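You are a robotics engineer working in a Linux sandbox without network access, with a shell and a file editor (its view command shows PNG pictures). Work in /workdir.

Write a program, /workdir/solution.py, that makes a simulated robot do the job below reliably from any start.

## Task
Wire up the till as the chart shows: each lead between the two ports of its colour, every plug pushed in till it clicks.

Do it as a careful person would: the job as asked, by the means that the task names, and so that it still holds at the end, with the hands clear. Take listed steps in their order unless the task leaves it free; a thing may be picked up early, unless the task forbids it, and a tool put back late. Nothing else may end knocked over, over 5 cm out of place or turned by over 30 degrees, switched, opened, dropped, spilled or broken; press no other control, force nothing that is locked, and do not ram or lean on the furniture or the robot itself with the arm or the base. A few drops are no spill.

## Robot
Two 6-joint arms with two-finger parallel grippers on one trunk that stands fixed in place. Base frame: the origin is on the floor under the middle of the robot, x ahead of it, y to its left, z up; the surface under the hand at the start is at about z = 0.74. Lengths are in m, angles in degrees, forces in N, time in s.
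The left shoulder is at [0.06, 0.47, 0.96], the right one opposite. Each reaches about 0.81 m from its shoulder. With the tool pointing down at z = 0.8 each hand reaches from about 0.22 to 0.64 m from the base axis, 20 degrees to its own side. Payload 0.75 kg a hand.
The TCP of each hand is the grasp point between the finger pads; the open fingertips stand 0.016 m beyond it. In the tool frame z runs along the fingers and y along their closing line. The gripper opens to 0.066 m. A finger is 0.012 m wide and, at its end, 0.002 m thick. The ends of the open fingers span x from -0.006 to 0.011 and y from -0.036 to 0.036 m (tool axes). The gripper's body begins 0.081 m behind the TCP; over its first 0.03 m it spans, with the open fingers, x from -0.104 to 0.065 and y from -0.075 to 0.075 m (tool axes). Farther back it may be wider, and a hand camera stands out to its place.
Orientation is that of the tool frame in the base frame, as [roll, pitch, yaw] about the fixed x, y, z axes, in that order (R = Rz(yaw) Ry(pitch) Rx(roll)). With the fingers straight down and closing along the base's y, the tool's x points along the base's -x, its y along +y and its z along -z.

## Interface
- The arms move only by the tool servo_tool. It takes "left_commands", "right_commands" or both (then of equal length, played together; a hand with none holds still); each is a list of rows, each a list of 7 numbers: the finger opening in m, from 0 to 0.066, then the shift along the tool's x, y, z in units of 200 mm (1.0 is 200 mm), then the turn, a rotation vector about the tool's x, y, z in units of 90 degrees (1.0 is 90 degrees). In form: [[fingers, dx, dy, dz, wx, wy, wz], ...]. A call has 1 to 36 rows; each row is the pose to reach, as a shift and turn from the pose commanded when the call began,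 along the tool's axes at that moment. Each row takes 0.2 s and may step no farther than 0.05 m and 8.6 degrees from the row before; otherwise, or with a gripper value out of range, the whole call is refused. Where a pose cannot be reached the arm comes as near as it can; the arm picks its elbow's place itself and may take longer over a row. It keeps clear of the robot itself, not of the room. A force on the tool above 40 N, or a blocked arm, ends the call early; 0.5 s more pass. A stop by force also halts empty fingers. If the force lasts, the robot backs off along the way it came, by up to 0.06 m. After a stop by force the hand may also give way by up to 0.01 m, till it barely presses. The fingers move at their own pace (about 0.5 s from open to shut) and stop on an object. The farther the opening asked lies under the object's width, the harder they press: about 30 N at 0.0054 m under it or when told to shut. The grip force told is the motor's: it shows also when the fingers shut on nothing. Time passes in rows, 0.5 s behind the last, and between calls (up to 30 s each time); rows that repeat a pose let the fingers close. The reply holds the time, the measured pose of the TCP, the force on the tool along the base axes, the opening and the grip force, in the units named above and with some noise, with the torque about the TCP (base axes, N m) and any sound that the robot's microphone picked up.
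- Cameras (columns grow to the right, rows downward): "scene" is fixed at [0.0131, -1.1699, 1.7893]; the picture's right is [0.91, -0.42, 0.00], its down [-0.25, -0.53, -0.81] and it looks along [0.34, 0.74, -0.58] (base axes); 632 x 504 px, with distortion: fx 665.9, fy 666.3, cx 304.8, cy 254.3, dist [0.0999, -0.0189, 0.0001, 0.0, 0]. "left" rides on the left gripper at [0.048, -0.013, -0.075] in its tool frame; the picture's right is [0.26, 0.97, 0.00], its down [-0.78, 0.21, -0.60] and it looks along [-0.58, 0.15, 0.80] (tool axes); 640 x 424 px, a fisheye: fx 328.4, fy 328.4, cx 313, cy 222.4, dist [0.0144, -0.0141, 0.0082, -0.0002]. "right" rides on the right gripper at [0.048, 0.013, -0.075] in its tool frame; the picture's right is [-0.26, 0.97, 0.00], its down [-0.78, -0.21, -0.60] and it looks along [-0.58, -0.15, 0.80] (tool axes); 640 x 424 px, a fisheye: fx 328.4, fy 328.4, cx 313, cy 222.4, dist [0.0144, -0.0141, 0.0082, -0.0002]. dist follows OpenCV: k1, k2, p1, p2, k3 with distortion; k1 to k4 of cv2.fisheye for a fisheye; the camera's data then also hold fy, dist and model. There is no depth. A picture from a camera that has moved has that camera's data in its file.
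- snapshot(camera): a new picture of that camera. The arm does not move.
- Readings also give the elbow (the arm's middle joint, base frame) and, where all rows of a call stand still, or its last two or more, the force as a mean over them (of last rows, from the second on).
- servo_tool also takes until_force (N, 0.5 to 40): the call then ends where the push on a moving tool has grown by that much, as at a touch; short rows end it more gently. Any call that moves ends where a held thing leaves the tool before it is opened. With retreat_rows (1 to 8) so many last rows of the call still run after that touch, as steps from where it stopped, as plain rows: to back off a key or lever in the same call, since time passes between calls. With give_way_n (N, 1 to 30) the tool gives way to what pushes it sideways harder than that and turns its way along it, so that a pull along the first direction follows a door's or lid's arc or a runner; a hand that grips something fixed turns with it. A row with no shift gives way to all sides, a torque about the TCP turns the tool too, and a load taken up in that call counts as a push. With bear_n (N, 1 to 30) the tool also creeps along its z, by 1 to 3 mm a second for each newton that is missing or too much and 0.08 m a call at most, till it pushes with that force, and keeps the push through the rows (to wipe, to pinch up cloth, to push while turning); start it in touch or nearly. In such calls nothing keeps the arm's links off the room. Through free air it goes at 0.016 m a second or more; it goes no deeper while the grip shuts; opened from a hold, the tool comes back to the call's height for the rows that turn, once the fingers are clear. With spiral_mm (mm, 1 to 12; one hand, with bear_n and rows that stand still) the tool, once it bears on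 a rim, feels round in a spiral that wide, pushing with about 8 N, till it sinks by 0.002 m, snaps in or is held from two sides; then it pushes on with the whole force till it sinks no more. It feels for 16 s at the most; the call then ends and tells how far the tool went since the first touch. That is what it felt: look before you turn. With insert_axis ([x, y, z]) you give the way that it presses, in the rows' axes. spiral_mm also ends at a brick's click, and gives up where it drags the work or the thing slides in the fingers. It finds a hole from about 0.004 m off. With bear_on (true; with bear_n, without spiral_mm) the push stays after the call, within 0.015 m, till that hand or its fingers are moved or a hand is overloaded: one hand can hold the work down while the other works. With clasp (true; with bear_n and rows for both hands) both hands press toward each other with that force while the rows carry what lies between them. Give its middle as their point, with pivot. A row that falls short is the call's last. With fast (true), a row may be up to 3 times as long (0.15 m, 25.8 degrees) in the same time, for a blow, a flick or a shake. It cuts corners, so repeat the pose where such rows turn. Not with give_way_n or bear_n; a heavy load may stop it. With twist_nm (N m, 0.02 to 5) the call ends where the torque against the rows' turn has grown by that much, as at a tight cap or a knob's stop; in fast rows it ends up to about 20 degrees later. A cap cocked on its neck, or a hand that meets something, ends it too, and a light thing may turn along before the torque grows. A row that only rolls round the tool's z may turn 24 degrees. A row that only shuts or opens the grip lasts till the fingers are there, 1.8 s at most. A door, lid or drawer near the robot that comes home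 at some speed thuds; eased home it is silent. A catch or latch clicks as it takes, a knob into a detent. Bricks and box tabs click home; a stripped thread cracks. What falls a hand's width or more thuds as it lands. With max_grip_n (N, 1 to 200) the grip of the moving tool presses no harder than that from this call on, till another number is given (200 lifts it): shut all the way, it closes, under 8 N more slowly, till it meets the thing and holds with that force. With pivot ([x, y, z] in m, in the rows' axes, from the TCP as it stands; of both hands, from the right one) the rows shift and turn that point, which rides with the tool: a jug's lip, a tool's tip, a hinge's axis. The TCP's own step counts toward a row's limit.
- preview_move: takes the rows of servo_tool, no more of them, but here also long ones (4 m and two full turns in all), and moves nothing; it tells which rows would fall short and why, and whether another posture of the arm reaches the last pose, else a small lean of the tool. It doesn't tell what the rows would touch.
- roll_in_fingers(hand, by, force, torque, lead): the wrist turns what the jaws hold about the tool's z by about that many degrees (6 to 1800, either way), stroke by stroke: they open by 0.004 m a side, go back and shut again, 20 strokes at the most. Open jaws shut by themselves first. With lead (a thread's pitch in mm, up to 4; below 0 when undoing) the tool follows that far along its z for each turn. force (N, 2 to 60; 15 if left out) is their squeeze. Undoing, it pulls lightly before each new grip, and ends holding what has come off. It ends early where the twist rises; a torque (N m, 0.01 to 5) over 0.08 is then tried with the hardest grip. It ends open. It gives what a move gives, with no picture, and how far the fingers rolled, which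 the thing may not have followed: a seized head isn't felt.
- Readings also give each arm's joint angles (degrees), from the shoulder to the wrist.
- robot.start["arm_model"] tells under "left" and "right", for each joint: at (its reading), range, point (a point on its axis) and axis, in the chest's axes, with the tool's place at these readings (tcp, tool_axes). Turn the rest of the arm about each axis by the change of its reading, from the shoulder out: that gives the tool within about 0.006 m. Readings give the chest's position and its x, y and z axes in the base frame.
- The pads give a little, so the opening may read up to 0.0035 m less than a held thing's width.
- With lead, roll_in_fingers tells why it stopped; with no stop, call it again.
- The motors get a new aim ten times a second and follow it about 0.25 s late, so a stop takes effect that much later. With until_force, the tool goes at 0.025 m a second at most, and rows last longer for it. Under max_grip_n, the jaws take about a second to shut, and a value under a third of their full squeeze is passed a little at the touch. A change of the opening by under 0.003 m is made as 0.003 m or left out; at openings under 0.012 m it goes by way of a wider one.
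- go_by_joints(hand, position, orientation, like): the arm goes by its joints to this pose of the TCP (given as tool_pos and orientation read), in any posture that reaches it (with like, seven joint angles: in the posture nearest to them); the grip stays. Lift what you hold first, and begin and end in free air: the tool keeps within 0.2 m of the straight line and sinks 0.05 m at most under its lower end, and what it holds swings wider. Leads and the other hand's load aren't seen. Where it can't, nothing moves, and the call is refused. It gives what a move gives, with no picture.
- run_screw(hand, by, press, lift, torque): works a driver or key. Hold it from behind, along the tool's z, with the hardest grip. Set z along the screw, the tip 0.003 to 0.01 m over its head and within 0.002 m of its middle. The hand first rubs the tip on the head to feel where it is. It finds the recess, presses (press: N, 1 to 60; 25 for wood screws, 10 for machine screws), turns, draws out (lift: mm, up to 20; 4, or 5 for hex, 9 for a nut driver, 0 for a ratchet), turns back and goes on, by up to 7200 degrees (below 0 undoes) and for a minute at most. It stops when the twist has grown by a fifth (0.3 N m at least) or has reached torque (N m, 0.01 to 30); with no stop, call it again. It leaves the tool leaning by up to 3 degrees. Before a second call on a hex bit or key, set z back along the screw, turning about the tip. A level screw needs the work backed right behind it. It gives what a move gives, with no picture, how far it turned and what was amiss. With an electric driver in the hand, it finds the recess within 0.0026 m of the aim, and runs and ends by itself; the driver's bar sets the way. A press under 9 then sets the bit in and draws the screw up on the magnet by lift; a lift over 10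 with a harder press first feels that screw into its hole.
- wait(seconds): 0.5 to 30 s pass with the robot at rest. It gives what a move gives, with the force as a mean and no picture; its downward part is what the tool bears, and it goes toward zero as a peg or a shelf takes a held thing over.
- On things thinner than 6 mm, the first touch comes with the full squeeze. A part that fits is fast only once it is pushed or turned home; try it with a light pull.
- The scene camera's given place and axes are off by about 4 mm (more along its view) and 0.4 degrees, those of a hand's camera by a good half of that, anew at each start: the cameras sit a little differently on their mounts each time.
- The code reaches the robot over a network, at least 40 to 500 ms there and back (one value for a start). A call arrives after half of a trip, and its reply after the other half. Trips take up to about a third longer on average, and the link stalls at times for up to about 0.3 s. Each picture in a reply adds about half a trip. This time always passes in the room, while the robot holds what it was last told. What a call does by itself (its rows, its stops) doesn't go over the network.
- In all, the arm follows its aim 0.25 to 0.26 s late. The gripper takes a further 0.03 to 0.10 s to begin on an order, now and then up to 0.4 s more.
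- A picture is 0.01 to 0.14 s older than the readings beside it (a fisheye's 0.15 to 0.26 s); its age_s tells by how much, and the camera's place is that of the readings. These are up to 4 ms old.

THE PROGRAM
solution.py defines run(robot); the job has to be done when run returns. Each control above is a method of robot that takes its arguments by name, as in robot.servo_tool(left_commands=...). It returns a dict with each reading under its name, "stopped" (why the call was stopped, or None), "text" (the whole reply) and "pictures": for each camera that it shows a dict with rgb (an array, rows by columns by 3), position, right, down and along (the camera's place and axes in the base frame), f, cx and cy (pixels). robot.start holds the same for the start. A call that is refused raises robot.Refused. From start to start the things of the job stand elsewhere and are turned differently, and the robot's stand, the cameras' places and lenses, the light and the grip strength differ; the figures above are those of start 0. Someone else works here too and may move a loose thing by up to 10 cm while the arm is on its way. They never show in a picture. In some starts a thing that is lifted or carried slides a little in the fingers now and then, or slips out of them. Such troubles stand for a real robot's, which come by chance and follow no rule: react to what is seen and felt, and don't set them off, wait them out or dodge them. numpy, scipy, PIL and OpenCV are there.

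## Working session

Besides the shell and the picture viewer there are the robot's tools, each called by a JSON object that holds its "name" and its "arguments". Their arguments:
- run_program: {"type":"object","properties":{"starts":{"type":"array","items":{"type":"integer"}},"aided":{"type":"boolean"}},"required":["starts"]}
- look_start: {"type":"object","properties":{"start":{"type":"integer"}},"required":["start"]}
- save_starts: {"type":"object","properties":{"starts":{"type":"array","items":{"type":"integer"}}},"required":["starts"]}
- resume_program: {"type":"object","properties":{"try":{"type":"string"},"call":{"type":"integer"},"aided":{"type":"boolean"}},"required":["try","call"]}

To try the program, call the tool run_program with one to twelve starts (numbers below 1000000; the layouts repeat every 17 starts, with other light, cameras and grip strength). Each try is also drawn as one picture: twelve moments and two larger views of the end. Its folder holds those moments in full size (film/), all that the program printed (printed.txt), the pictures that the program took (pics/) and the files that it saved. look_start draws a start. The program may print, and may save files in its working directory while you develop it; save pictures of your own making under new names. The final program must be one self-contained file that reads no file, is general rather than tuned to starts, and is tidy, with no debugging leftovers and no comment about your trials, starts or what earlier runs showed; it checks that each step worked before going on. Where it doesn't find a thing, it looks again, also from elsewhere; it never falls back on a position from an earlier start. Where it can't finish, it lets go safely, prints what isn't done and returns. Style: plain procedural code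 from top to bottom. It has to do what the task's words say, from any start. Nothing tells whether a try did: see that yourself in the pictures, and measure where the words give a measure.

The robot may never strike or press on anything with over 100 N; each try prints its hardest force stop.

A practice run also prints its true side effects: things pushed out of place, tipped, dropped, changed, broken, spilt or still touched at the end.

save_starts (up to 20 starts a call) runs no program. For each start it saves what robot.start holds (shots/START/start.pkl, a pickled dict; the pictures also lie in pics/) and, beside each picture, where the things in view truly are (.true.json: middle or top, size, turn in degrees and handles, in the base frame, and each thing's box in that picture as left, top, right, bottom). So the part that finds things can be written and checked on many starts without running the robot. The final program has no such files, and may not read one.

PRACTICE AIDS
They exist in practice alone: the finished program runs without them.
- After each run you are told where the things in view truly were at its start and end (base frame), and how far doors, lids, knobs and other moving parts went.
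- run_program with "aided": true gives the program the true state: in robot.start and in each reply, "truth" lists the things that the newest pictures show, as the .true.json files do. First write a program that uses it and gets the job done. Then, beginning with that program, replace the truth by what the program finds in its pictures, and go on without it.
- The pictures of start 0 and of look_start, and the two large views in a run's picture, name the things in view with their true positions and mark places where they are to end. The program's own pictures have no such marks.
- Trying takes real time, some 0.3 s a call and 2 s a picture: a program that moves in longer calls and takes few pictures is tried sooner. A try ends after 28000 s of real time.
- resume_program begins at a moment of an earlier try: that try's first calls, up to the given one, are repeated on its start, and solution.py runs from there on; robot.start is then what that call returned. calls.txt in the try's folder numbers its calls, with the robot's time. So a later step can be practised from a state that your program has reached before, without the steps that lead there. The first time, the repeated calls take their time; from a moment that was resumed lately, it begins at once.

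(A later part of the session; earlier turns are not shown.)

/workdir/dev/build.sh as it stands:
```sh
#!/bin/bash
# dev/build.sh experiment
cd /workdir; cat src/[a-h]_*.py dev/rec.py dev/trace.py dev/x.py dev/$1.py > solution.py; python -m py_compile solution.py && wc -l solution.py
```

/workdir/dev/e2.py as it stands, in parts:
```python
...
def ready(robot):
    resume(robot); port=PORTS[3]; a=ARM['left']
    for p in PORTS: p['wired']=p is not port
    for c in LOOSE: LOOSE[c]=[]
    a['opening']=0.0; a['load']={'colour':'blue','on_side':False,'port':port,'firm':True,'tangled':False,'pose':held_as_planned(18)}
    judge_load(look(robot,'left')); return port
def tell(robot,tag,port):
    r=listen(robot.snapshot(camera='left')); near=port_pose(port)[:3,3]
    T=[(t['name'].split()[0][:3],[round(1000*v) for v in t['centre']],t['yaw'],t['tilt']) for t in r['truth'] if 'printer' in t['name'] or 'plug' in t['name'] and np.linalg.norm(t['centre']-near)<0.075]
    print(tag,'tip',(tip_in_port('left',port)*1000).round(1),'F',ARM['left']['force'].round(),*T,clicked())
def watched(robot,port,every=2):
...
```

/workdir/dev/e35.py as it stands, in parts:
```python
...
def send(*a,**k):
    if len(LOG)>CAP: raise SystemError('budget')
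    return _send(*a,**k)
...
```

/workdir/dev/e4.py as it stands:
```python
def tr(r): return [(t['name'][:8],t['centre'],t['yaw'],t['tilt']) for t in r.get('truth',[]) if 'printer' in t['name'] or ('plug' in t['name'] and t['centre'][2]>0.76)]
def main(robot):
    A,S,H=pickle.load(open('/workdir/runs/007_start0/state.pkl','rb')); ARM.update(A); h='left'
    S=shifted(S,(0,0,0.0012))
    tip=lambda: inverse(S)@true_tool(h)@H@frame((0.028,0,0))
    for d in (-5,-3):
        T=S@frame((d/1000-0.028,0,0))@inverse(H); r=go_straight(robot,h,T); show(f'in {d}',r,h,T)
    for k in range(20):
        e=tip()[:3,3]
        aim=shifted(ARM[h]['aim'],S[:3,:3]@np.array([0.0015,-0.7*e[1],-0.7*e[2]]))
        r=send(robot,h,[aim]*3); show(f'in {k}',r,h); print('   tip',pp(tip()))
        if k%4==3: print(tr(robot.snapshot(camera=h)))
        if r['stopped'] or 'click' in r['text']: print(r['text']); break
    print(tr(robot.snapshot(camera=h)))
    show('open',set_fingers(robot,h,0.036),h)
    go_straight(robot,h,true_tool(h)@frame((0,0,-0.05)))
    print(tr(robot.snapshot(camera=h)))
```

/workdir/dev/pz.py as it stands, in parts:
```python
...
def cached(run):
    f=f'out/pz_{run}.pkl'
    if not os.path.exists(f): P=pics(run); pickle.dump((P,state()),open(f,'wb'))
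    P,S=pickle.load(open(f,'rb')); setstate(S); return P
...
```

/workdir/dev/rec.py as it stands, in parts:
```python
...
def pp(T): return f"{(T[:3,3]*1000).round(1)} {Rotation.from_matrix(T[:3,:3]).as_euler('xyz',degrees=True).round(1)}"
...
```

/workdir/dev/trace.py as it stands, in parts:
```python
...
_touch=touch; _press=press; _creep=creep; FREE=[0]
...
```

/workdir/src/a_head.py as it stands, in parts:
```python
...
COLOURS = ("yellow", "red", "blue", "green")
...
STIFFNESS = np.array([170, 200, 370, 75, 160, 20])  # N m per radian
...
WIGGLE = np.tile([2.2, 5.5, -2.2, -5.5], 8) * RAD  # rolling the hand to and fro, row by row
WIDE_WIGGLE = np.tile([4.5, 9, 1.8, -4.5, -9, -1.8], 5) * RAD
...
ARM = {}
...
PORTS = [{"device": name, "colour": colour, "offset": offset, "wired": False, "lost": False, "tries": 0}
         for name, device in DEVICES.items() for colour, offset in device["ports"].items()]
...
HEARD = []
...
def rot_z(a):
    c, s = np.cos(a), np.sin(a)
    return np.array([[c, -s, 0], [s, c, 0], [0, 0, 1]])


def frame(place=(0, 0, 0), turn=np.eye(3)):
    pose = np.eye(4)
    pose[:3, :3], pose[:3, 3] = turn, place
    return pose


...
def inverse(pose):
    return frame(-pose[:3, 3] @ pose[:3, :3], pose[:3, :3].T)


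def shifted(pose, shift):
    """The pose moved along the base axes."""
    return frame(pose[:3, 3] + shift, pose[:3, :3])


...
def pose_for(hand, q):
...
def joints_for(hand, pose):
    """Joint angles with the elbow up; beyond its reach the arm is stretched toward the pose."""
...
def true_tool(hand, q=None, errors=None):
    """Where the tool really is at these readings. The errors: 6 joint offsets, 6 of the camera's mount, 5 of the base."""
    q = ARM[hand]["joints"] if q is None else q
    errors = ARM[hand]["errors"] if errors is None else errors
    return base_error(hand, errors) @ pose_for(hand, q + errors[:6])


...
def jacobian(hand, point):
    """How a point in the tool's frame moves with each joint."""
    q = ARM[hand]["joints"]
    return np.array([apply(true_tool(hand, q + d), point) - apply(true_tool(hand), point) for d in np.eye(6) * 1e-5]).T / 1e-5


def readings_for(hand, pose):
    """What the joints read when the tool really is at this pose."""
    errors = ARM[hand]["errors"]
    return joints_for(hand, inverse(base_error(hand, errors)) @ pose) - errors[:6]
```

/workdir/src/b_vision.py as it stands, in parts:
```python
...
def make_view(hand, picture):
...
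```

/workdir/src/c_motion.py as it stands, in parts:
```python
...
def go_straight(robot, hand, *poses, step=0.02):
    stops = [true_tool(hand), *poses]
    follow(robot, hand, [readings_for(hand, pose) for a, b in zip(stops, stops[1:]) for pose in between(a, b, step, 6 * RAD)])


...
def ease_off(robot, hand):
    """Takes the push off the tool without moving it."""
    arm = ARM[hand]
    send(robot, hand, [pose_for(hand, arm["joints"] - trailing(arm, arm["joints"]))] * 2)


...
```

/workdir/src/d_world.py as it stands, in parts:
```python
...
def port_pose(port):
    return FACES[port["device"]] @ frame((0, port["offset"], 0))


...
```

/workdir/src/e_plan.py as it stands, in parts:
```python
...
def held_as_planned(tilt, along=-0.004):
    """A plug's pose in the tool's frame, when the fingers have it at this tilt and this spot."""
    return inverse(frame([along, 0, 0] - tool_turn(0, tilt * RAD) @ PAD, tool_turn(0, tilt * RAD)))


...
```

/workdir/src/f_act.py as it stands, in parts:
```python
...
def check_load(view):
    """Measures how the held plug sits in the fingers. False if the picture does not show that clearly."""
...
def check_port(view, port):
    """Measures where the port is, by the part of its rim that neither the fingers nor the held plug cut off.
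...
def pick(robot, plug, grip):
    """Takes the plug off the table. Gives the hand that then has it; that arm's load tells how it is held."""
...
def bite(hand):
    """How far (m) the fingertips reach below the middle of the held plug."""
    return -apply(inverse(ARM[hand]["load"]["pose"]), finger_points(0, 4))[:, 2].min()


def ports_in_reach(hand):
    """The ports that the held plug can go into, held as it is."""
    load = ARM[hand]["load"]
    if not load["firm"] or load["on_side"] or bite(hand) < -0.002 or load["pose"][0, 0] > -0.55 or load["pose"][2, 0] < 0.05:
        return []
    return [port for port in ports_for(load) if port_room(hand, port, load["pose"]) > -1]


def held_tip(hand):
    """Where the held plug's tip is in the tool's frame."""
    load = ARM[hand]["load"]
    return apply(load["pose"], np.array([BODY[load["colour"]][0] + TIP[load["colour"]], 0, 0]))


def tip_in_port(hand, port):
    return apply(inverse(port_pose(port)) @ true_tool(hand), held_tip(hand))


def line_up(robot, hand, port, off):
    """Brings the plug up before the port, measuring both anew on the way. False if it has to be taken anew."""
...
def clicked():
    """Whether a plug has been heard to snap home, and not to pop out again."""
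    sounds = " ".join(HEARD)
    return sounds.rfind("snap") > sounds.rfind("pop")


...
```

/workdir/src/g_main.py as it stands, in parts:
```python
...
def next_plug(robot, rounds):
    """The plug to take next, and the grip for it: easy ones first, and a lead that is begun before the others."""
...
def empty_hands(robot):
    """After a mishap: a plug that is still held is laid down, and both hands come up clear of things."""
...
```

{"name": "resume_program", "arguments": {"try": "088_start323", "call": 349, "aided": true}}

```text
start 323: the program ran to its end; ended at 925 s after 48 calls; force stops 0; side effects: till blue lead a is still touched; picture: runs/091_start323/film.png
truly, at the start (base frame, m): yellow lead middle [0.451, 0.235, 0.743]; yellow plug middle [0.405, 0.1, 0.746], turned 164.0 degrees; yellow plug middle [0.451, 0.087, 0.746], turned 164.0 degrees; red lead middle [0.376, 0.342, 0.743]; red plug middle [0.338, 0.202, 0.746], turned 174.0 degrees; red plug middle [0.386, 0.197, 0.746], turned 174.0 degrees; blue lead middle [0.28, -0.233, 0.743]; blue plug middle [0.259, -0.089, 0.746], turned -1.0 degrees; blue plug middle [0.307, -0.09, 0.746], turned -1.0 degrees; green lead middle [0.364, -0.125, 0.743]; green plug middle [0.276, -0.01, 0.746], turned 26.0 degrees; green plug middle [0.319, 0.011, 0.746], turned 26.0 degrees; till computer middle [0.619, -0.083, 0.868], turned -90.0 degrees; receipt printer middle [0.582, 0.152, 0.807], turned -90.0 degrees; counter scale middle [0.572, -0.368, 0.788], turned -115.0 degrees
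truly, at the end (base frame, m): yellow lead middle [0.434, 0.304, 0.76]; yellow plug middle [0.479, 0.197, 0.785], turned -90.0 degrees; yellow plug middle [0.48, 0.299, 0.785], turned -90.0 degrees; red lead middle [0.359, 0.028, 0.765]; red plug middle [0.501, -0.084, 0.784], turned -91.0 degrees; red plug middle [0.479, 0.146, 0.785], turned -87.0 degrees; blue lead middle [0.352, 0.03, 0.778]; blue plug middle [0.457, 0.098, 0.805], turned -91.0 degrees; blue plug middle [0.502, -0.015, 0.784], turned -87.0 degrees; green lead middle [0.383, -0.233, 0.753]; green plug middle [0.501, -0.156, 0.784], turned -85.0 degrees; green plug middle [0.495, -0.239, 0.75], turned -117.0 degrees; receipt printer middle [0.585, 0.15, 0.807], turned -88.0 degrees; till computer middle [0.619, -0.083, 0.868], turned -90.0 degrees; cash drawer middle [0.638, 0.382, 0.785], turned -91.0 degrees; counter scale middle [0.572, -0.368, 0.788], turned -115.0 degrees
[2]    check_load -> True [-10.2   1.4  18.6] tilt -8.4 side False firm True w 0.0156
[5]    check_load -> True [-15.7   1.5  23. ] tilt 8.7 side False firm True w 0.0158
False
touch tip [ 0.8 -0.3 -1.1] F [-19.  17.   1.] ('red', [476, 152, 785], -89.0, 91) ('blu', [470, 100, 795], -88.0, 61) ('rec', [582, 153, 807], -90.0, 0) False
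  r2 tip [6.  2.9 0.3] F [-14.   9.   2.] ('red', [476, 152, 785], -89.0, 91) ('blu', [472, 103, 797], -89.0, 59) ('rec', [582, 152, 807], -90.0, 0) False
  r4 tip [9.7 1.  0.2] F [-4.  1.  7.] ('red', [477, 151, 784], -89.0, 91) ('blu', [473, 101, 798], -89.0, 57) ('rec', [582, 152, 807], -90.0, 0) False
  r6 tip [11.7 -0.1 -0.4] F [-4. -1.  6.] ('red', [477, 150, 784], -88.0, 91) ('blu', [474, 100, 798], -90.0, 57) ('rec', [583, 152, 807], -89.0, 0) False
  r8 tip [14.6 -1.   0.3] F [ 1. -6.  6.] ('red', [478, 148, 785], -88.0, 91) ('blu', [476, 99, 799], -89.0, 55) ('rec', [584, 151, 807], -89.0, 0) False
  r10 tip [16.  -1.3  0.1] F [-6. -0.  1.] ('red', [479, 147, 785], -87.0, 91) ('blu', [476, 99, 799], -90.0, 55) ('rec', [584, 151, 807], -88.0, 0) False
wide
  r12 tip [18.3 -2.1  0.8] F [ 2. -9.  4.] ('red', [479, 146, 785], -87.0, 91) ('blu', [477, 98, 800], -90.0, 53) ('rec', [585, 150, 807], -88.0, 0) False
  r14 tip [21.2 -2.4  3.6] F [-23.  14.  -0.] ('red', [479, 146, 785], -87.0, 91) ('blu', [479, 98, 801], -89.0, 47) ('rec', [585, 150, 807], -88.0, 0) False
eased tip [22.4 -2.6  3.5] F [-22.  18.   0.] ('red', [479, 146, 785], -87.0, 91) ('blu', [480, 98, 802], -90.0, 46) ('rec', [585, 150, 807], -88.0, 0) False
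pull tip [16.3 -3.6  5.8] F [ 22. -19.  -3.] ('red', [479, 146, 785], -87.0, 91) ('blu', [474, 97, 804], -91.0, 46) ('rec', [585, 150, 807], -88.0, 0) False
pull tip [ 8.9 -2.9  6.9] F [ 20. -18.  -3.] ('red', [479, 146, 785], -87.0, 91) ('blu', [466, 97, 805], -91.0, 46) ('rec', [585, 150, 807], -88.0, 0) False
pull tip [ 0.2 -2.8  7.3] F [ 20. -17.  -3.] ('red', [479, 146, 785], -87.0, 91) ('blu', [457, 98, 805], -91.0, 46) ('rec', [585, 150, 807], -88.0, 0) False
```

```bash
cd /workdir && cat >> dev/r1.py <<'EOF'
def fresh(robot,port,off=np.zeros(2)):
    rounds=dict.fromkeys(COLOURS,0)
    for _ in range(4):
        try:
            empty_hands(robot); plug,grip=next_plug(robot,rounds); h=pick(robot,plug,grip)
            if h=='left' and ports_in_reach(h) and line_up(robot,h,port,off): return
        except RuntimeError as e: print('X',e)
    raise SystemError('no grip')
EOF
cat dev/r1.py - > dev/e2.py <<'EOF'
def main(robot):
    port=ready(robot); h='left'; off=np.zeros(2)
    fresh(robot,port); HEARD.clear(); _touch(robot,h,port,off); tell(robot,'touch',port)
    watched(robot,port)
    if _press(robot,h,port,WIGGLE,(3,2)+(0,)*22,3.5,0.016): print('wide'); _press(robot,h,port,WIDE_WIGGLE,(0,)*4,way=0.018)
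    ease_off(robot,h); tell(robot,'eased',port)
    for k in range(3):
        go_straight(robot,h,shifted(true_tool(h),-0.008*port_pose(port)[:3,0]),step=0.002); tell(robot,'pull',port)
EOF
dev/build.sh e2
```

```text
2136 solution.py
```

{"name": "resume_program", "arguments": {"try": "088_start323", "call": 349, "aided": true}}

```text
start 323: the program ran to its end; ended at 905 s after 61 calls; force stops 0; side effects: till blue lead a is still touched; picture: runs/092_start323/film.png
truly, at the start (base frame, m): yellow lead middle [0.451, 0.235, 0.743]; yellow plug middle [0.405, 0.1, 0.746], turned 164.0 degrees; yellow plug middle [0.451, 0.087, 0.746], turned 164.0 degrees; red lead middle [0.376, 0.342, 0.743]; red plug middle [0.338, 0.202, 0.746], turned 174.0 degrees; red plug middle [0.386, 0.197, 0.746], turned 174.0 degrees; blue lead middle [0.28, -0.233, 0.743]; blue plug middle [0.259, -0.089, 0.746], turned -1.0 degrees; blue plug middle [0.307, -0.09, 0.746], turned -1.0 degrees; green lead middle [0.364, -0.125, 0.743]; green plug middle [0.276, -0.01, 0.746], turned 26.0 degrees; green plug middle [0.319, 0.011, 0.746], turned 26.0 degrees; till computer middle [0.619, -0.083, 0.868], turned -90.0 degrees; receipt printer middle [0.582, 0.152, 0.807], turned -90.0 degrees; counter scale middle [0.572, -0.368, 0.788], turned -115.0 degrees
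truly, at the end (base frame, m): yellow lead middle [0.432, 0.311, 0.76]; yellow plug middle [0.476, 0.213, 0.785], turned -96.0 degrees; yellow plug middle [0.48, 0.299, 0.785], turned -90.0 degrees; red lead middle [0.359, 0.033, 0.761]; red plug middle [0.501, -0.084, 0.784], turned -91.0 degrees; red plug middle [0.471, 0.162, 0.784], turned -93.0 degrees; blue lead middle [0.349, 0.03, 0.756]; blue plug middle [0.466, 0.111, 0.784], turned -89.0 degrees; blue plug middle [0.502, -0.015, 0.784], turned -88.0 degrees; green lead middle [0.383, -0.233, 0.753]; green plug middle [0.501, -0.156, 0.784], turned -85.0 degrees; green plug middle [0.495, -0.239, 0.75], turned -117.0 degrees; receipt printer middle [0.576, 0.155, 0.807], turned -94.0 degrees; till computer middle [0.619, -0.083, 0.868], turned -90.0 degrees; cash drawer middle [0.638, 0.382, 0.785], turned -91.0 degrees; counter scale middle [0.572, -0.368, 0.788], turned -115.0 degrees
e False firm True w 0.0156
[2] t=781.5 lay_down [-10.1   1.4  18.5] tilt -8.1 side False firm True w 0.0156
[10]    lay_down -> ['blue [352.   85.6 744.8] [-1.1 -2.5 65.4]']
[10] t=795.1 pick blue [352.   85.6 744.8] [-1.1 -2.5 65.4] left t25 l0 a-9 s8 -> printer 0.8
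[12]    sight -> blue [352.2  86.  745.4] [ 0.2 -1.4 65.5] rim 0.078 [([0.349, 0.088, 0.746], -24.0, 90), ([0.502, -0.016, 0.784], -85.0, 92)]
[14]    sight -> blue [352.1  85.9 745.3] [ 1.  -1.5 65.9] rim 0.075 [([0.349, 0.088, 0.746], -24.0, 90), ([0.502, -0.016, 0.784], -85.0, 92)]
[22]    check_load -> True [-1.9  0.7 17.1] tilt 22.4 side False firm False w 0.0158
[22]    pick -> left [-1.9  0.7 17.1] tilt 22.4 side False firm True w 0.0158
[25]    check_load -> True [-1.8  0.7 16.9] tilt 22.3 side False firm True w 0.0158
[25]    check_port -> True [494.6 100.5 785.4] [0.  0.  0.2] tip [-40.6  -2.8   3.3]
[27]    check_load -> True [-1.6  0.6 16.5] tilt 22.8 side False firm True w 0.0158
[27]    check_port -> True [494.4 100.4 785.4] [ 0.   0.  -0.5] tip [-26.1   0.8   2.8]
touch tip [ 2.  -0.8 -0.1] F [-12.  10.   4.] ('red', [476, 152, 784], -89.0, 91) ('blu', [468, 101, 786], -90.0, 87) ('rec', [582, 153, 807], -90.0, 0) False
  r2 tip [ 7.  -0.1 -1.3] F [-9.  4.  2.] ('red', [477, 152, 784], -89.0, 91) ('blu', [472, 102, 785], -89.0, 89) ('rec', [582, 152, 807], -90.0, 0) False
  r4 tip [10.5 -0.5 -1.2] F [-9.  2.  2.] ('red', [477, 150, 784], -88.0, 91) ('blu', [474, 101, 785], -90.0, 90) ('rec', [583, 152, 807], -89.0, 0) False
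  r6 tip [12.8 -1.3 -1.7] F [-7. -0.  5.] ('red', [478, 150, 784], -88.0, 91) ('blu', [476, 100, 784], -89.0, 92) ('rec', [583, 152, 807], -89.0, 0) False
   [52] !! stopped=None heard=snap []
  r8 tip [15.2 -0.9 -1.8] F [-7.  0.  2.] ('red', [478, 150, 784], -88.0, 91) ('blu', [478, 101, 784], -90.0, 92) ('rec', [584, 152, 807], -89.0, 0) True
eased tip [15.2 -0.9 -1.9] F [-2.  1.  6.] ('red', [478, 150, 784], -88.0, 91) ('blu', [478, 101, 784], -89.0, 92) ('rec', [584, 152, 807], -89.0, 0) True
pull tip [12.9  1.  -1.6] F [ 18. -15.  -8.] ('red', [477, 152, 784], -89.0, 91) ('blu', [476, 102, 784], -89.0, 93) ('rec', [582, 153, 807], -90.0, 0) True
pull tip [ 8.3  4.6 -1.6] F [ 19. -15.  -8.] ('red', [474, 157, 784], -91.0, 91) ('blu', [471, 106, 784], -89.0, 93) ('rec', [580, 153, 807], -92.0, 0) True
pull tip [ 3.1  9.1 -1.7] F [ 17. -13.  -8.] ('red', [471, 162, 784], -93.0, 91) ('blu', [466, 111, 784], -89.0, 92) ('rec', [576, 155, 807], -94.0, 0) True
```

```bash
cd /workdir && cat > dev/t5.py <<'EOF'
exec(open('dev/pz.py').read())
P=cached('088_start323'); a=ARM['left']; a['width']=0.0158; port=PORTS[3]; ims=[]
a['load']={'colour':'blue','on_side':False,'port':port,'firm':True,'tangled':False,'pose':held_as_planned(20)}
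def hs(): l=a['load']; return f"{(l['pose'][:3,3]*1000).round(1)} {np.degrees(np.arctan2(l['pose'][2,0],-l['pose'][0,0])):.1f}"
for c,t,n,h,p in P:
    if c not in (349,352,354,390,393,395,432,435,466,469,471,511,530,533,535,550,553,555,593,596,598,617,620,622): continue
    if c in (466,550,617): a['load']['pose']=held_as_planned(25)
    v=make_view(h,p); a['joints']=v['joints']; ok=check_load(v); s=hs(); keep=a['load']['pose']
    pk=check_port(v,port) if c not in (349,466,550,617) else None
    rel=inverse(port_pose(port))@true_tool(h)@keep; tip=(tip_in_port(h,port)*1000).round(1)
    for _ in range(3): check_load(v)
    print(c,ok,s,'->',hs(),'bite %.1f'%(bite(h)*1000),pk,pp(port_pose(port)),'tip',tip,Rotation.from_matrix(rel[:3,:3]).as_euler('xyz',degrees=True).round(1)); a['load']['pose']=keep
EOF
python dev/t5.py
cat dev/r1.py - > dev/e3.py <<'EOF'
_gt=grip_trouble
def grip_trouble(plug,grip): return _gt(plug,grip)+(0 if grip['tilt']==15 and grip['along']==-0.004 else 4)
def main(robot):
    port=ready(robot); h='left'; off=np.zeros(2)
    fresh(robot,port); HEARD.clear(); _touch(robot,h,port,off); tell(robot,'touch',port)
    watched(robot,port)
    if _press(robot,h,port,WIGGLE,(3,2)+(0,)*22,3.5,0.016): print('wide'); _press(robot,h,port,WIDE_WIGGLE,(0,)*6,way=0.018)
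    ease_off(robot,h); tell(robot,'eased',port)
    for k in range(3*(not clicked())):
        go_straight(robot,h,shifted(true_tool(h),-0.008*port_pose(port)[:3,0]),step=0.002); tell(robot,'pull',port)
EOF
dev/build.sh e3
```

```text
349 True [-3.2  0.8 16.3] 17.3 -> [-3.2  0.8 16.4] 17.2 bite 2.9 None [496.5  99.5 785.3] [0.  0.  0.5] tip [-162.6  -34.5   19.4] [ 0.1 -2.2 73. ]
352 True [-3.1  0.6 16.1] 14.2 -> [-3.1  0.6 16.1] 14.2 bite 2.6 True [494.4 100.7 785.5] [ 0.   0.  -0.1] tip [-42.6   0.    5.5] [ 0.2 -3.  -1.7]
354 True [-3.2  0.6 16.2] 13.8 -> [-3.2  0.6 16.2] 13.7 bite 2.4 True [494.1 100.7 785.5] [ 0.   0.  -0.6] tip [-25.9   0.6   1.3] [-0.  -0.7 -0.3]
390 True [-0.6  0.5 15.6] 10.4 -> [-0.6  0.5 15.6] 10.4 bite 2.0 True [515.9 108.6 785.6] [0.  0.  0.8] tip [-29.3  -4.2   1.5] [-0.2 -3.9 -0.1]
393 True [-0.7  0.6 15.8] 10.3 -> [-0.7  0.6 15.8] 10.3 bite 1.8 True [515.6 108.4 785.6] [0.  0.  0.9] tip [-46.   -0.7   4.8] [ 0.2 -3.4 -0.5]
395 True [-0.5  0.5 15.3] 10.6 -> [-0.5  0.5 15.3] 10.7 bite 2.3 True [515.5 108.8 785.8] [0.  0.  0.9] tip [-26.3  -0.1   0. ] [ 0.2  0.6 -0.2]
432 True [ 0.4  0.5 15.3] 6.7 -> [ 0.4  0.5 15.4] 6.5 bite 1.5 True [537.2 114.7 785.7] [0.  0.  1.8] tip [-26.1  -4.4   0.3] [ 0.  -3.6  0.5]
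435 True [ 0.3  0.5 15.5] 6.2 -> [ 0.3  0.5 15.5] 6.1 bite 1.3 True [537.8 114.4 785.6] [0.  0.  1.5] tip [-44.3   0.    5.6] [ 0.4 -4.6  0.3]
466 True [ 0.2  0.6 15.5] 23.1 -> [ 0.2  0.6 15.5] 23.0 bite 3.5 None [537.8 114.4 785.6] [0.  0.  1.5] tip [-85.4  -9.3  15.2] [ 0.  -1.6  1.8]
469 True [ 0.3  0.5 15.3] 23.2 -> [ 0.3  0.5 15.3] 23.2 bite 3.7 True [537.5 114.6 785.5] [0.  0.  1.5] tip [-43.   -0.8   6. ] [ 0.1 -0.   0.2]
471 True [ 0.4  0.5 15.1] 23.1 -> [ 0.4  0.5 15.1] 23.1 bite 3.8 True [537.8 114.7 785.6] [0.  0.  1.5] tip [-26.6  -0.3   2.2] [-0.   0.2  0. ]
511 True [ 7.3  0.7 18.5] 39.8 -> [13.6  0.4 13.8] 18.4 bite 0.4 True [539.7 119.6 785.4] [ 0.   0.  -0.2] tip [-13.6  -4.8  -8. ] [ 0.1 16.9  2.3]
530 True [13.7  0.5 15.1] 14.0 -> [13.7  0.6 15.1] 13.9 bite -0.4 True [548.4 112.8 785.3] [0.  0.  0.5] tip [-39.2   1.3   9.5] [-0.8 -9.7  0.8]
533 True [13.7  0.5 15.1] 13.8 -> [13.7  0.5 15.1] 13.8 bite -0.5 True [548.5 112.6 785.6] [0.  0.  0.9] tip [-56.6   0.2   0.1] [ 0.5 -9.4 -1.1]
535 True [13.7  0.6 14.9] 14.3 -> [13.7  0.6 14.9] 14.3 bite -0.3 True [549.7 113.1 785.4] [0.  0.  0.7] tip [-38.7  -1.5  11.7] [  0.7 -27.   -0.7]
550 True [-0.4  0.7 16.3] 21.4 -> [-0.4  0.7 16.3] 21.4 bite 2.7 None [549.7 113.1 785.4] [0.  0.  0.7] tip [-34.5   1.3  18.4] [ 0.7 -3.  -1.6]
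553 True [-0.4  0.7 16.2] 21.0 -> [-0.4  0.7 16.2] 21.0 bite 2.8 True [548.1 112.9 785.4] [0.  0.  0.9] tip [-43.7  -1.    2.9] [ 0.1 -0.4 -0.1]
555 True [-0.2  0.6 15.8] 21.5 -> [-0.2  0.6 15.8] 21.5 bite 3.2 True [548.4 112.9 785.5] [0.  0.  1.1] tip [-27.1  -0.    0.6] [-0.3  0.8  0. ]
593 True [ 7.6  0.7 16.6] 26.8 -> [10.6  0.5 14.7] 14.2 bite 0.6 True [556.7 118.9 785.5] [0.  0.  0.6] tip [-25.4  -4.3  -5.1] [-0.1  5.8  2.6]
596 True [10.6  0.5 14.7] 14.2 -> [10.6  0.5 14.7] 14.0 bite 0.6 True [557.6 119.  785.5] [0.  0.  0.2] tip [-55.1   0.5   3. ] [ 0.5 -7.2  1.2]
598 True [10.6  0.5 14.7] 14.4 -> [10.6  0.5 14.7] 14.4 bite 0.7 True [557.2 119.  785.6] [ 0.   0.  -0.2] tip [-29.    0.9   7.9] [ -0.1 -13.7  -0.1]
617 True [-1.7  0.9 17.1] 20.7 -> [-1.7  0.9 17.3] 20.5 bite 2.2 None [557.2 119.  785.6] [ 0.   0.  -0.2] tip [-91.4 105.7  17.1] [-0.  -4.6 44. ]
620 True [-1.1  0.5 15.9] 22.0 -> [-1.1  0.5 15.8] 22.0 bite 3.6 True [557.4 118.9 785.6] [ 0.   0.  -0.2] tip [-43.5   0.1   4.4] [-0.2  1.3 -0.1]
622 True [-1.1  0.4 15.8] 22.0 -> [-1.1  0.4 15.8] 22.0 bite 3.6 True [557.3 119.1 785.7] [0.  0.  0.1] tip [-25.6  -0.3   2.4] [-0.   0.  -0.4]
2138 solution.py
```

{"name": "resume_program", "arguments": {"try": "088_start323", "call": 349, "aided": true}}

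```text
start 323: the program ran to its end; ended at 935 s after 62 calls; force stops 0; side effects: till blue lead a is still touched; picture: runs/093_start323/film.png
truly, at the start (base frame, m): yellow lead middle [0.451, 0.235, 0.743]; yellow plug middle [0.405, 0.1, 0.746], turned 164.0 degrees; yellow plug middle [0.451, 0.087, 0.746], turned 164.0 degrees; red lead middle [0.376, 0.342, 0.743]; red plug middle [0.338, 0.202, 0.746], turned 174.0 degrees; red plug middle [0.386, 0.197, 0.746], turned 174.0 degrees; blue lead middle [0.28, -0.233, 0.743]; blue plug middle [0.259, -0.089, 0.746], turned -1.0 degrees; blue plug middle [0.307, -0.09, 0.746], turned -1.0 degrees; green lead middle [0.364, -0.125, 0.743]; green plug middle [0.276, -0.01, 0.746], turned 26.0 degrees; green plug middle [0.319, 0.011, 0.746], turned 26.0 degrees; till computer middle [0.619, -0.083, 0.868], turned -90.0 degrees; receipt printer middle [0.582, 0.152, 0.807], turned -90.0 degrees; counter scale middle [0.572, -0.368, 0.788], turned -115.0 degrees
truly, at the end (base frame, m): yellow lead middle [0.434, 0.305, 0.76]; yellow plug middle [0.481, 0.201, 0.785], turned -91.0 degrees; yellow plug middle [0.48, 0.299, 0.785], turned -90.0 degrees; red lead middle [0.361, 0.028, 0.761]; red plug middle [0.501, -0.084, 0.784], turned -91.0 degrees; red plug middle [0.48, 0.15, 0.784], turned -88.0 degrees; blue lead middle [0.354, 0.028, 0.758]; blue plug middle [0.48, 0.101, 0.785], turned -90.0 degrees; blue plug middle [0.502, -0.014, 0.784], turned -90.0 degrees; green lead middle [0.383, -0.233, 0.753]; green plug middle [0.501, -0.156, 0.784], turned -85.0 degrees; green plug middle [0.495, -0.239, 0.75], turned -117.0 degrees; receipt printer middle [0.586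, 0.153, 0.807], turned -89.0 degrees; till computer middle [0.619, -0.083, 0.868], turned -90.0 degrees; cash drawer middle [0.638, 0.382, 0.785], turned -91.0 degrees; counter scale middle [0.572, -0.368, 0.788], turned -115.0 degrees
ue w 0.0156
[2] t=781.5 lay_down [-10.1   1.4  18.5] tilt -8.1 side False firm True w 0.0156
[10]    lay_down -> ['blue [352.   85.3 744.6] [-1.4 -2.4 65.4]']
[10] t=795.1 pick blue [352.   85.3 744.6] [-1.4 -2.4 65.4] left t15 l0 a-4 s8 -> printer 1.7
[12]    sight -> blue [352.1  85.2 746. ] [ 0.5 -0.1 65.7] rim 0.085 [([0.349, 0.087, 0.746], -24.0, 90), ([0.502, -0.016, 0.784], -85.0, 92)]
[14]    sight -> blue [351.9  85.  745.9] [ 2.1 -1.1 65.9] rim 0.084 [([0.349, 0.087, 0.746], -24.0, 90), ([0.502, -0.016, 0.784], -85.0, 92)]
[23]    check_load -> True [-2.4  0.8 15.5] tilt 11.2 side False firm False w 0.0158
[23]    pick -> left [-2.4  0.8 15.5] tilt 11.2 side False firm True w 0.0158
[26]    check_load -> True [-2.2  0.6 15.1] tilt 11.4 side False firm True w 0.0158
[26]    check_port -> True [494.3 100.3 785.4] [ 0.   0.  -0.2] tip [-39.5   0.4   3. ]
[28]    check_load -> True [-2.1  0.6 15. ] tilt 11.6 side False firm True w 0.0158
[28]    check_port -> True [493.9 100.3 785.5] [ 0.   0.  -0.4] tip [-26.6  -0.8   2. ]
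touch tip [ 1.8 -0.1  0.3] F [-13.  13.   2.] ('red', [476, 152, 784], -89.0, 92) ('blu', [468, 102, 787], -90.0, 86) ('rec', [582, 153, 807], -90.0, 0) False
  r2 tip [ 6.   0.5 -0.2] F [-11.   5.   5.] ('red', [476, 152, 784], -89.0, 92) ('blu', [472, 102, 786], -90.0, 87) ('rec', [582, 152, 807], -90.0, 0) False
  r4 tip [ 8.1 -1.3 -1.2] F [-6.  0.  5.] ('red', [477, 150, 784], -88.0, 91) ('blu', [473, 101, 786], -90.0, 88) ('rec', [583, 152, 807], -89.0, 0) False
  r6 tip [ 9.4 -2.  -1.7] F [-9.  3.  2.] ('red', [478, 149, 784], -88.0, 91) ('blu', [475, 100, 785], -90.0, 89) ('rec', [583, 152, 807], -89.0, 0) False
  r8 tip [10.8 -1.5 -2. ] F [-11.   4.   1.] ('red', [479, 150, 784], -88.0, 91) ('blu', [476, 100, 785], -90.0, 90) ('rec', [584, 152, 807], -89.0, 0) False
  r10 tip [12.  -0.8 -1.7] F [-11.   6.   1.] ('red', [479, 150, 784], -88.0, 91) ('blu', [477, 101, 785], -90.0, 90) ('rec', [585, 153, 807], -89.0, 0) False
  r12 tip [13.6 -1.2 -2. ] F [-12.   6.   1.] ('red', [480, 150, 784], -88.0, 91) ('blu', [479, 101, 785], -90.0, 90) ('rec', [585, 153, 807], -89.0, 0) False
   [59] !! stopped=None heard=snap []
  r13 tip [14.7 -0.6 -2. ] F [-8.  1. -0.] ('red', [480, 150, 784], -88.0, 91) ('blu', [480, 101, 785], -90.0, 90) ('rec', [586, 153, 807], -89.0, 0) True
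eased tip [14.8 -0.6 -1.9] F [-15.  14.   3.] ('red', [480, 150, 784], -88.0, 91) ('blu', [480, 101, 785], -90.0, 89) ('rec', [586, 153, 807], -89.0, 0) True
```

```bash
cd /workdir && cat >> dev/r1.py <<'EOF'
def press2(robot, hand, port, wiggle, rises, spare=0.0, way=0.022, floor=-0.0015, downs=()):
    arm, inward = ARM[hand], port_pose(port)[:3, 0]
    first = depth = tip_in_port(hand, port)[0]
    moved = sag = 0.0
    for count, rise in enumerate(rises):
        extra = min(1.2, spare) if moved < 0.0005 and not rise else 0.0
        spare -= extra
        sag, sagged = max(0, floor - tip_in_port(hand, port)[2]), sag
        shift = inward * moved + [0, 0, 2.3 * sag - 2 * sagged]
        step = readings_for(hand, shifted(true_tool(hand), shift)) - arm["joints"]
        step += ((rise + extra) * inward - [0,0,downs[count] if count<len(downs) else 0]) @ jacobian(hand, held_tip(hand)) / STIFFNESS
        aim = pose_for(hand, joints_for(hand, arm["aim"]) + step)
        send(robot, hand, [aim @ frame(turn=rot_z(angle)) for angle in wiggle] + [aim] * 2)
        moved = max(0, tip_in_port(hand, port)[0] - depth)
        depth += moved
        entered = depth > 0.005 or depth - first > 0.003
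        if clicked() or depth - first > way or count >= 4 and not entered:
            break
    return entered and not clicked()
EOF
cat dev/r1.py - > dev/e4.py <<'EOF'
_gt=grip_trouble
def grip_trouble(plug,grip): return _gt(plug,grip)+(0 if grip['tilt']==15 and grip['along']==-0.004 else 4)
def main(robot):
    with contextlib.redirect_stdout(open('t.txt','w')):
        port=ready(robot); h='left'; off=np.zeros(2)
        fresh(robot,port); HEARD.clear(); _touch(robot,h,port,off)
    print(hs(h)); tell(robot,'touch',port)
    watched(robot,port)
    if press2(robot,h,port,WIGGLE,(3,2)+(0,)*14,3.5,0.016,floor=0.0007):
        print('wide'); press2(robot,h,port,WIDE_WIGGLE,(0,)*8,way=0.018,floor=-0.003,downs=(3,3))
    ease_off(robot,h); tell(robot,'eased',port)
    for k in range(3*(not clicked())):
        go_straight(robot,h,shifted(true_tool(h),-0.008*port_pose(port)[:3,0]),step=0.002); tell(robot,'pull',port)
EOF
dev/build.sh e4
```

```text
2160 solution.py
```

{"name": "resume_program", "arguments": {"try": "088_start323", "call": 349, "aided": true}}

```text
start 323: the program ran to its end; ended at 780 s after 0 calls; force stops 0; side effects: till blue lead a is still touched; picture: runs/094_start323/film.png
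truly, at the start (base frame, m): yellow lead middle [0.451, 0.235, 0.743]; yellow plug middle [0.405, 0.1, 0.746], turned 164.0 degrees; yellow plug middle [0.451, 0.087, 0.746], turned 164.0 degrees; red lead middle [0.376, 0.342, 0.743]; red plug middle [0.338, 0.202, 0.746], turned 174.0 degrees; red plug middle [0.386, 0.197, 0.746], turned 174.0 degrees; blue lead middle [0.28, -0.233, 0.743]; blue plug middle [0.259, -0.089, 0.746], turned -1.0 degrees; blue plug middle [0.307, -0.09, 0.746], turned -1.0 degrees; green lead middle [0.364, -0.125, 0.743]; green plug middle [0.276, -0.01, 0.746], turned 26.0 degrees; green plug middle [0.319, 0.011, 0.746], turned 26.0 degrees; till computer middle [0.619, -0.083, 0.868], turned -90.0 degrees; receipt printer middle [0.582, 0.152, 0.807], turned -90.0 degrees; counter scale middle [0.572, -0.368, 0.788], turned -115.0 degrees
truly, at the end (base frame, m): yellow lead middle [0.433, 0.305, 0.76]; yellow plug middle [0.478, 0.203, 0.785], turned -91.0 degrees; yellow plug middle [0.48, 0.299, 0.785], turned -90.0 degrees; red lead middle [0.358, 0.026, 0.779]; red plug middle [0.501, -0.084, 0.785], turned -89.0 degrees; red plug middle [0.476, 0.152, 0.785], turned -89.0 degrees; blue lead middle [0.358, -0.086, 0.764]; blue plug middle [0.327, 0.054, 0.805], turned -10.0 degrees; blue plug middle [0.502, -0.016, 0.784], turned -85.0 degrees; green lead middle [0.383, -0.233, 0.753]; green plug middle [0.501, -0.156, 0.784], turned -85.0 degrees; green plug middle [0.495, -0.239, 0.75], turned -117.0 degrees; receipt printer middle [0.582, 0.153, 0.807], turned -90.0 degrees; till computer middle [0.619, -0.083, 0.868], turned -90.0 degrees; counter scale middle [0.572, -0.368, 0.788], turned -115.0 degrees
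Traceback (most recent call last):
  File "solution.py", line 2009, in run
    try: main(Rec(robot))
         ~~~~^^^^^^^^^^^^
  File "solution.py", line 2151, in main
    with contextlib.redirect_stdout(open('t.txt','w')):
         ^^^^^^^^^^
NameError: name 'contextlib' is not defined. Did you forget to import 'contextlib'?
```

```bash
cd /workdir && sed -i '1i import contextlib' dev/r1.py dev/e4.py && dev/build.sh e4
cat > dev/t6.py <<'EOF'
exec(open('dev/pz.py').read())
for r in ('088_start325','088_start332','088_start334'): cached(r)
EOF
(python dev/t6.py > out/t6.txt 2>&1 &)
```

```text
2161 solution.py
```

{"name": "resume_program", "arguments": {"try": "088_start323", "call": 349, "aided": true}}

```text
start 323: the program ran to its end; ended at 1014 s after 82 calls; force stops 0; side effects: till blue lead a is still touched; picture: runs/095_start323/film.png
truly, at the start (base frame, m): yellow lead middle [0.451, 0.235, 0.743]; yellow plug middle [0.405, 0.1, 0.746], turned 164.0 degrees; yellow plug middle [0.451, 0.087, 0.746], turned 164.0 degrees; red lead middle [0.376, 0.342, 0.743]; red plug middle [0.338, 0.202, 0.746], turned 174.0 degrees; red plug middle [0.386, 0.197, 0.746], turned 174.0 degrees; blue lead middle [0.28, -0.233, 0.743]; blue plug middle [0.259, -0.089, 0.746], turned -1.0 degrees; blue plug middle [0.307, -0.09, 0.746], turned -1.0 degrees; green lead middle [0.364, -0.125, 0.743]; green plug middle [0.276, -0.01, 0.746], turned 26.0 degrees; green plug middle [0.319, 0.011, 0.746], turned 26.0 degrees; till computer middle [0.619, -0.083, 0.868], turned -90.0 degrees; receipt printer middle [0.582, 0.152, 0.807], turned -90.0 degrees; counter scale middle [0.572, -0.368, 0.788], turned -115.0 degrees
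truly, at the end (base frame, m): yellow lead middle [0.435, 0.309, 0.76]; yellow plug middle [0.489, 0.212, 0.785], turned -93.0 degrees; yellow plug middle [0.48, 0.299, 0.785], turned -90.0 degrees; red lead middle [0.365, 0.035, 0.761]; red plug middle [0.501, -0.084, 0.784], turned -91.0 degrees; blue lead middle [0.343, 0.033, 0.755]; blue plug middle [0.454, 0.11, 0.783], turned -90.0 degrees; blue plug middle [0.502, -0.013, 0.784], turned -92.0 degrees; green lead middle [0.383, -0.233, 0.753]; green plug middle [0.501, -0.156, 0.784], turned -85.0 degrees; green plug middle [0.495, -0.239, 0.75], turned -117.0 degrees; receipt printer middle [0.591, 0.159, 0.807], turned -91.0 degrees; till computer middle [0.619, -0.083, 0.868], turned -90.0 degrees; cash drawer middle [0.638, 0.382, 0.785], turned -91.0 degrees; counter scale middle [0.572, -0.368, 0.788], turned -115.0 degrees
.1  0.5] F [-14.  13.   3.] ('red', [476, 152, 784], -89.0, 91) ('blu', [468, 101, 787], -90.0, 86) ('rec', [582, 153, 807], -90.0, 0) False
  r2 tip [ 5.6  0.7 -0.5] F [-6.  0.  5.] ('red', [476, 152, 784], -89.0, 91) ('blu', [471, 102, 786], -90.0, 87) ('rec', [582, 153, 807], -90.0, 0) False
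  r4 tip [ 6.7  0.7 -0.3] F [-4. -2.  5.] ('red', [477, 152, 784], -89.0, 91) ('blu', [472, 102, 786], -89.0, 87) ('rec', [582, 153, 807], -90.0, 0) False
  r6 tip [ 9.5  0.8 -0.2] F [-8.  2.  3.] ('red', [477, 152, 784], -89.0, 91) ('blu', [473, 102, 786], -90.0, 86) ('rec', [583, 153, 807], -90.0, 0) False
  r8 tip [10.8  1.  -0.1] F [-6. -1.  4.] ('red', [478, 152, 784], -89.0, 91) ('blu', [474, 103, 786], -90.0, 86) ('rec', [584, 153, 807], -90.0, 0) False
  r10 tip [12.1  0.3  0.2] F [-11.   4.  -0.] ('red', [479, 151, 785], -88.0, 91) ('blu', [475, 102, 787], -90.0, 86) ('rec', [585, 153, 807], -89.0, 0) False
  r12 tip [13.9  0.2  0.2] F [-9.  1.  3.] ('red', [481, 151, 785], -88.0, 91) ('blu', [477, 102, 787], -90.0, 86) ('rec', [586, 153, 807], -89.0, 0) False
  r14 tip [17.  -0.2  0.8] F [-12.   4.  -0.] ('red', [484, 150, 785], -87.0, 91) ('blu', [480, 102, 787], -91.0, 86) ('rec', [589, 153, 807], -89.0, 0) False
wide
  r16 tip [19.   1.1 -0.5] F [-8.  2.  5.] ('red', [486, 152, 785], -88.0, 91) ('blu', [481, 103, 786], -90.0, 88) ('rec', [591, 155, 807], -89.0, 0) False
  r18 tip [19.3  2.3 -3.3] F [-10.   3.   6.] ('red', [486, 153, 785], -88.0, 91) ('blu', [482, 104, 784], -90.0, 92) ('rec', [591, 155, 807], -89.0, 0) False
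  r20 tip [16.9  7.1 -7. ] F [-9.  6. -2.] ('red', [486, 158, 785], -89.0, 91) ('blu', [479, 109, 781], -89.0, 99) ('rec', [591, 158, 807], -91.0, 0) False
  r22 tip [17.7  9.3 -7.2] F [-8.  5. -4.] ('red', [486, 160, 785], -90.0, 91) ('blu', [478, 111, 781], -89.0, 99) ('rec', [592, 159, 807], -91.0, 0) False
eased tip [17.3  9.8 -7.3] F [-10.   9.   2.] ('red', [486, 161, 785], -90.0, 91) ('blu', [478, 111, 781], -90.0, 99) ('rec', [591, 159, 807], -91.0, 0) False
pull tip [ 9.4  9.4 -5. ] F [ 15. -14.  -4.] ('red', [486, 161, 785], -90.0, 91) ('blu', [470, 110, 784], -89.0, 99) ('rec', [591, 159, 807], -91.0, 0) False
pull tip [ 1.3  8.7 -6.4] F [ 15. -14.  -5.] ('red', [486, 161, 785], -90.0, 91) ('blu', [462, 110, 782], -89.0, 99) ('rec', [591, 159, 807], -91.0, 0) False
pull tip [-6.5  8.2 -5.9] F [ 14. -14.  -5.] ('red', [486, 161, 784], -90.0, 91) ('blu', [454, 110, 783], -90.0, 99) ('rec', [591, 159, 807], -91.0, 0) False
```

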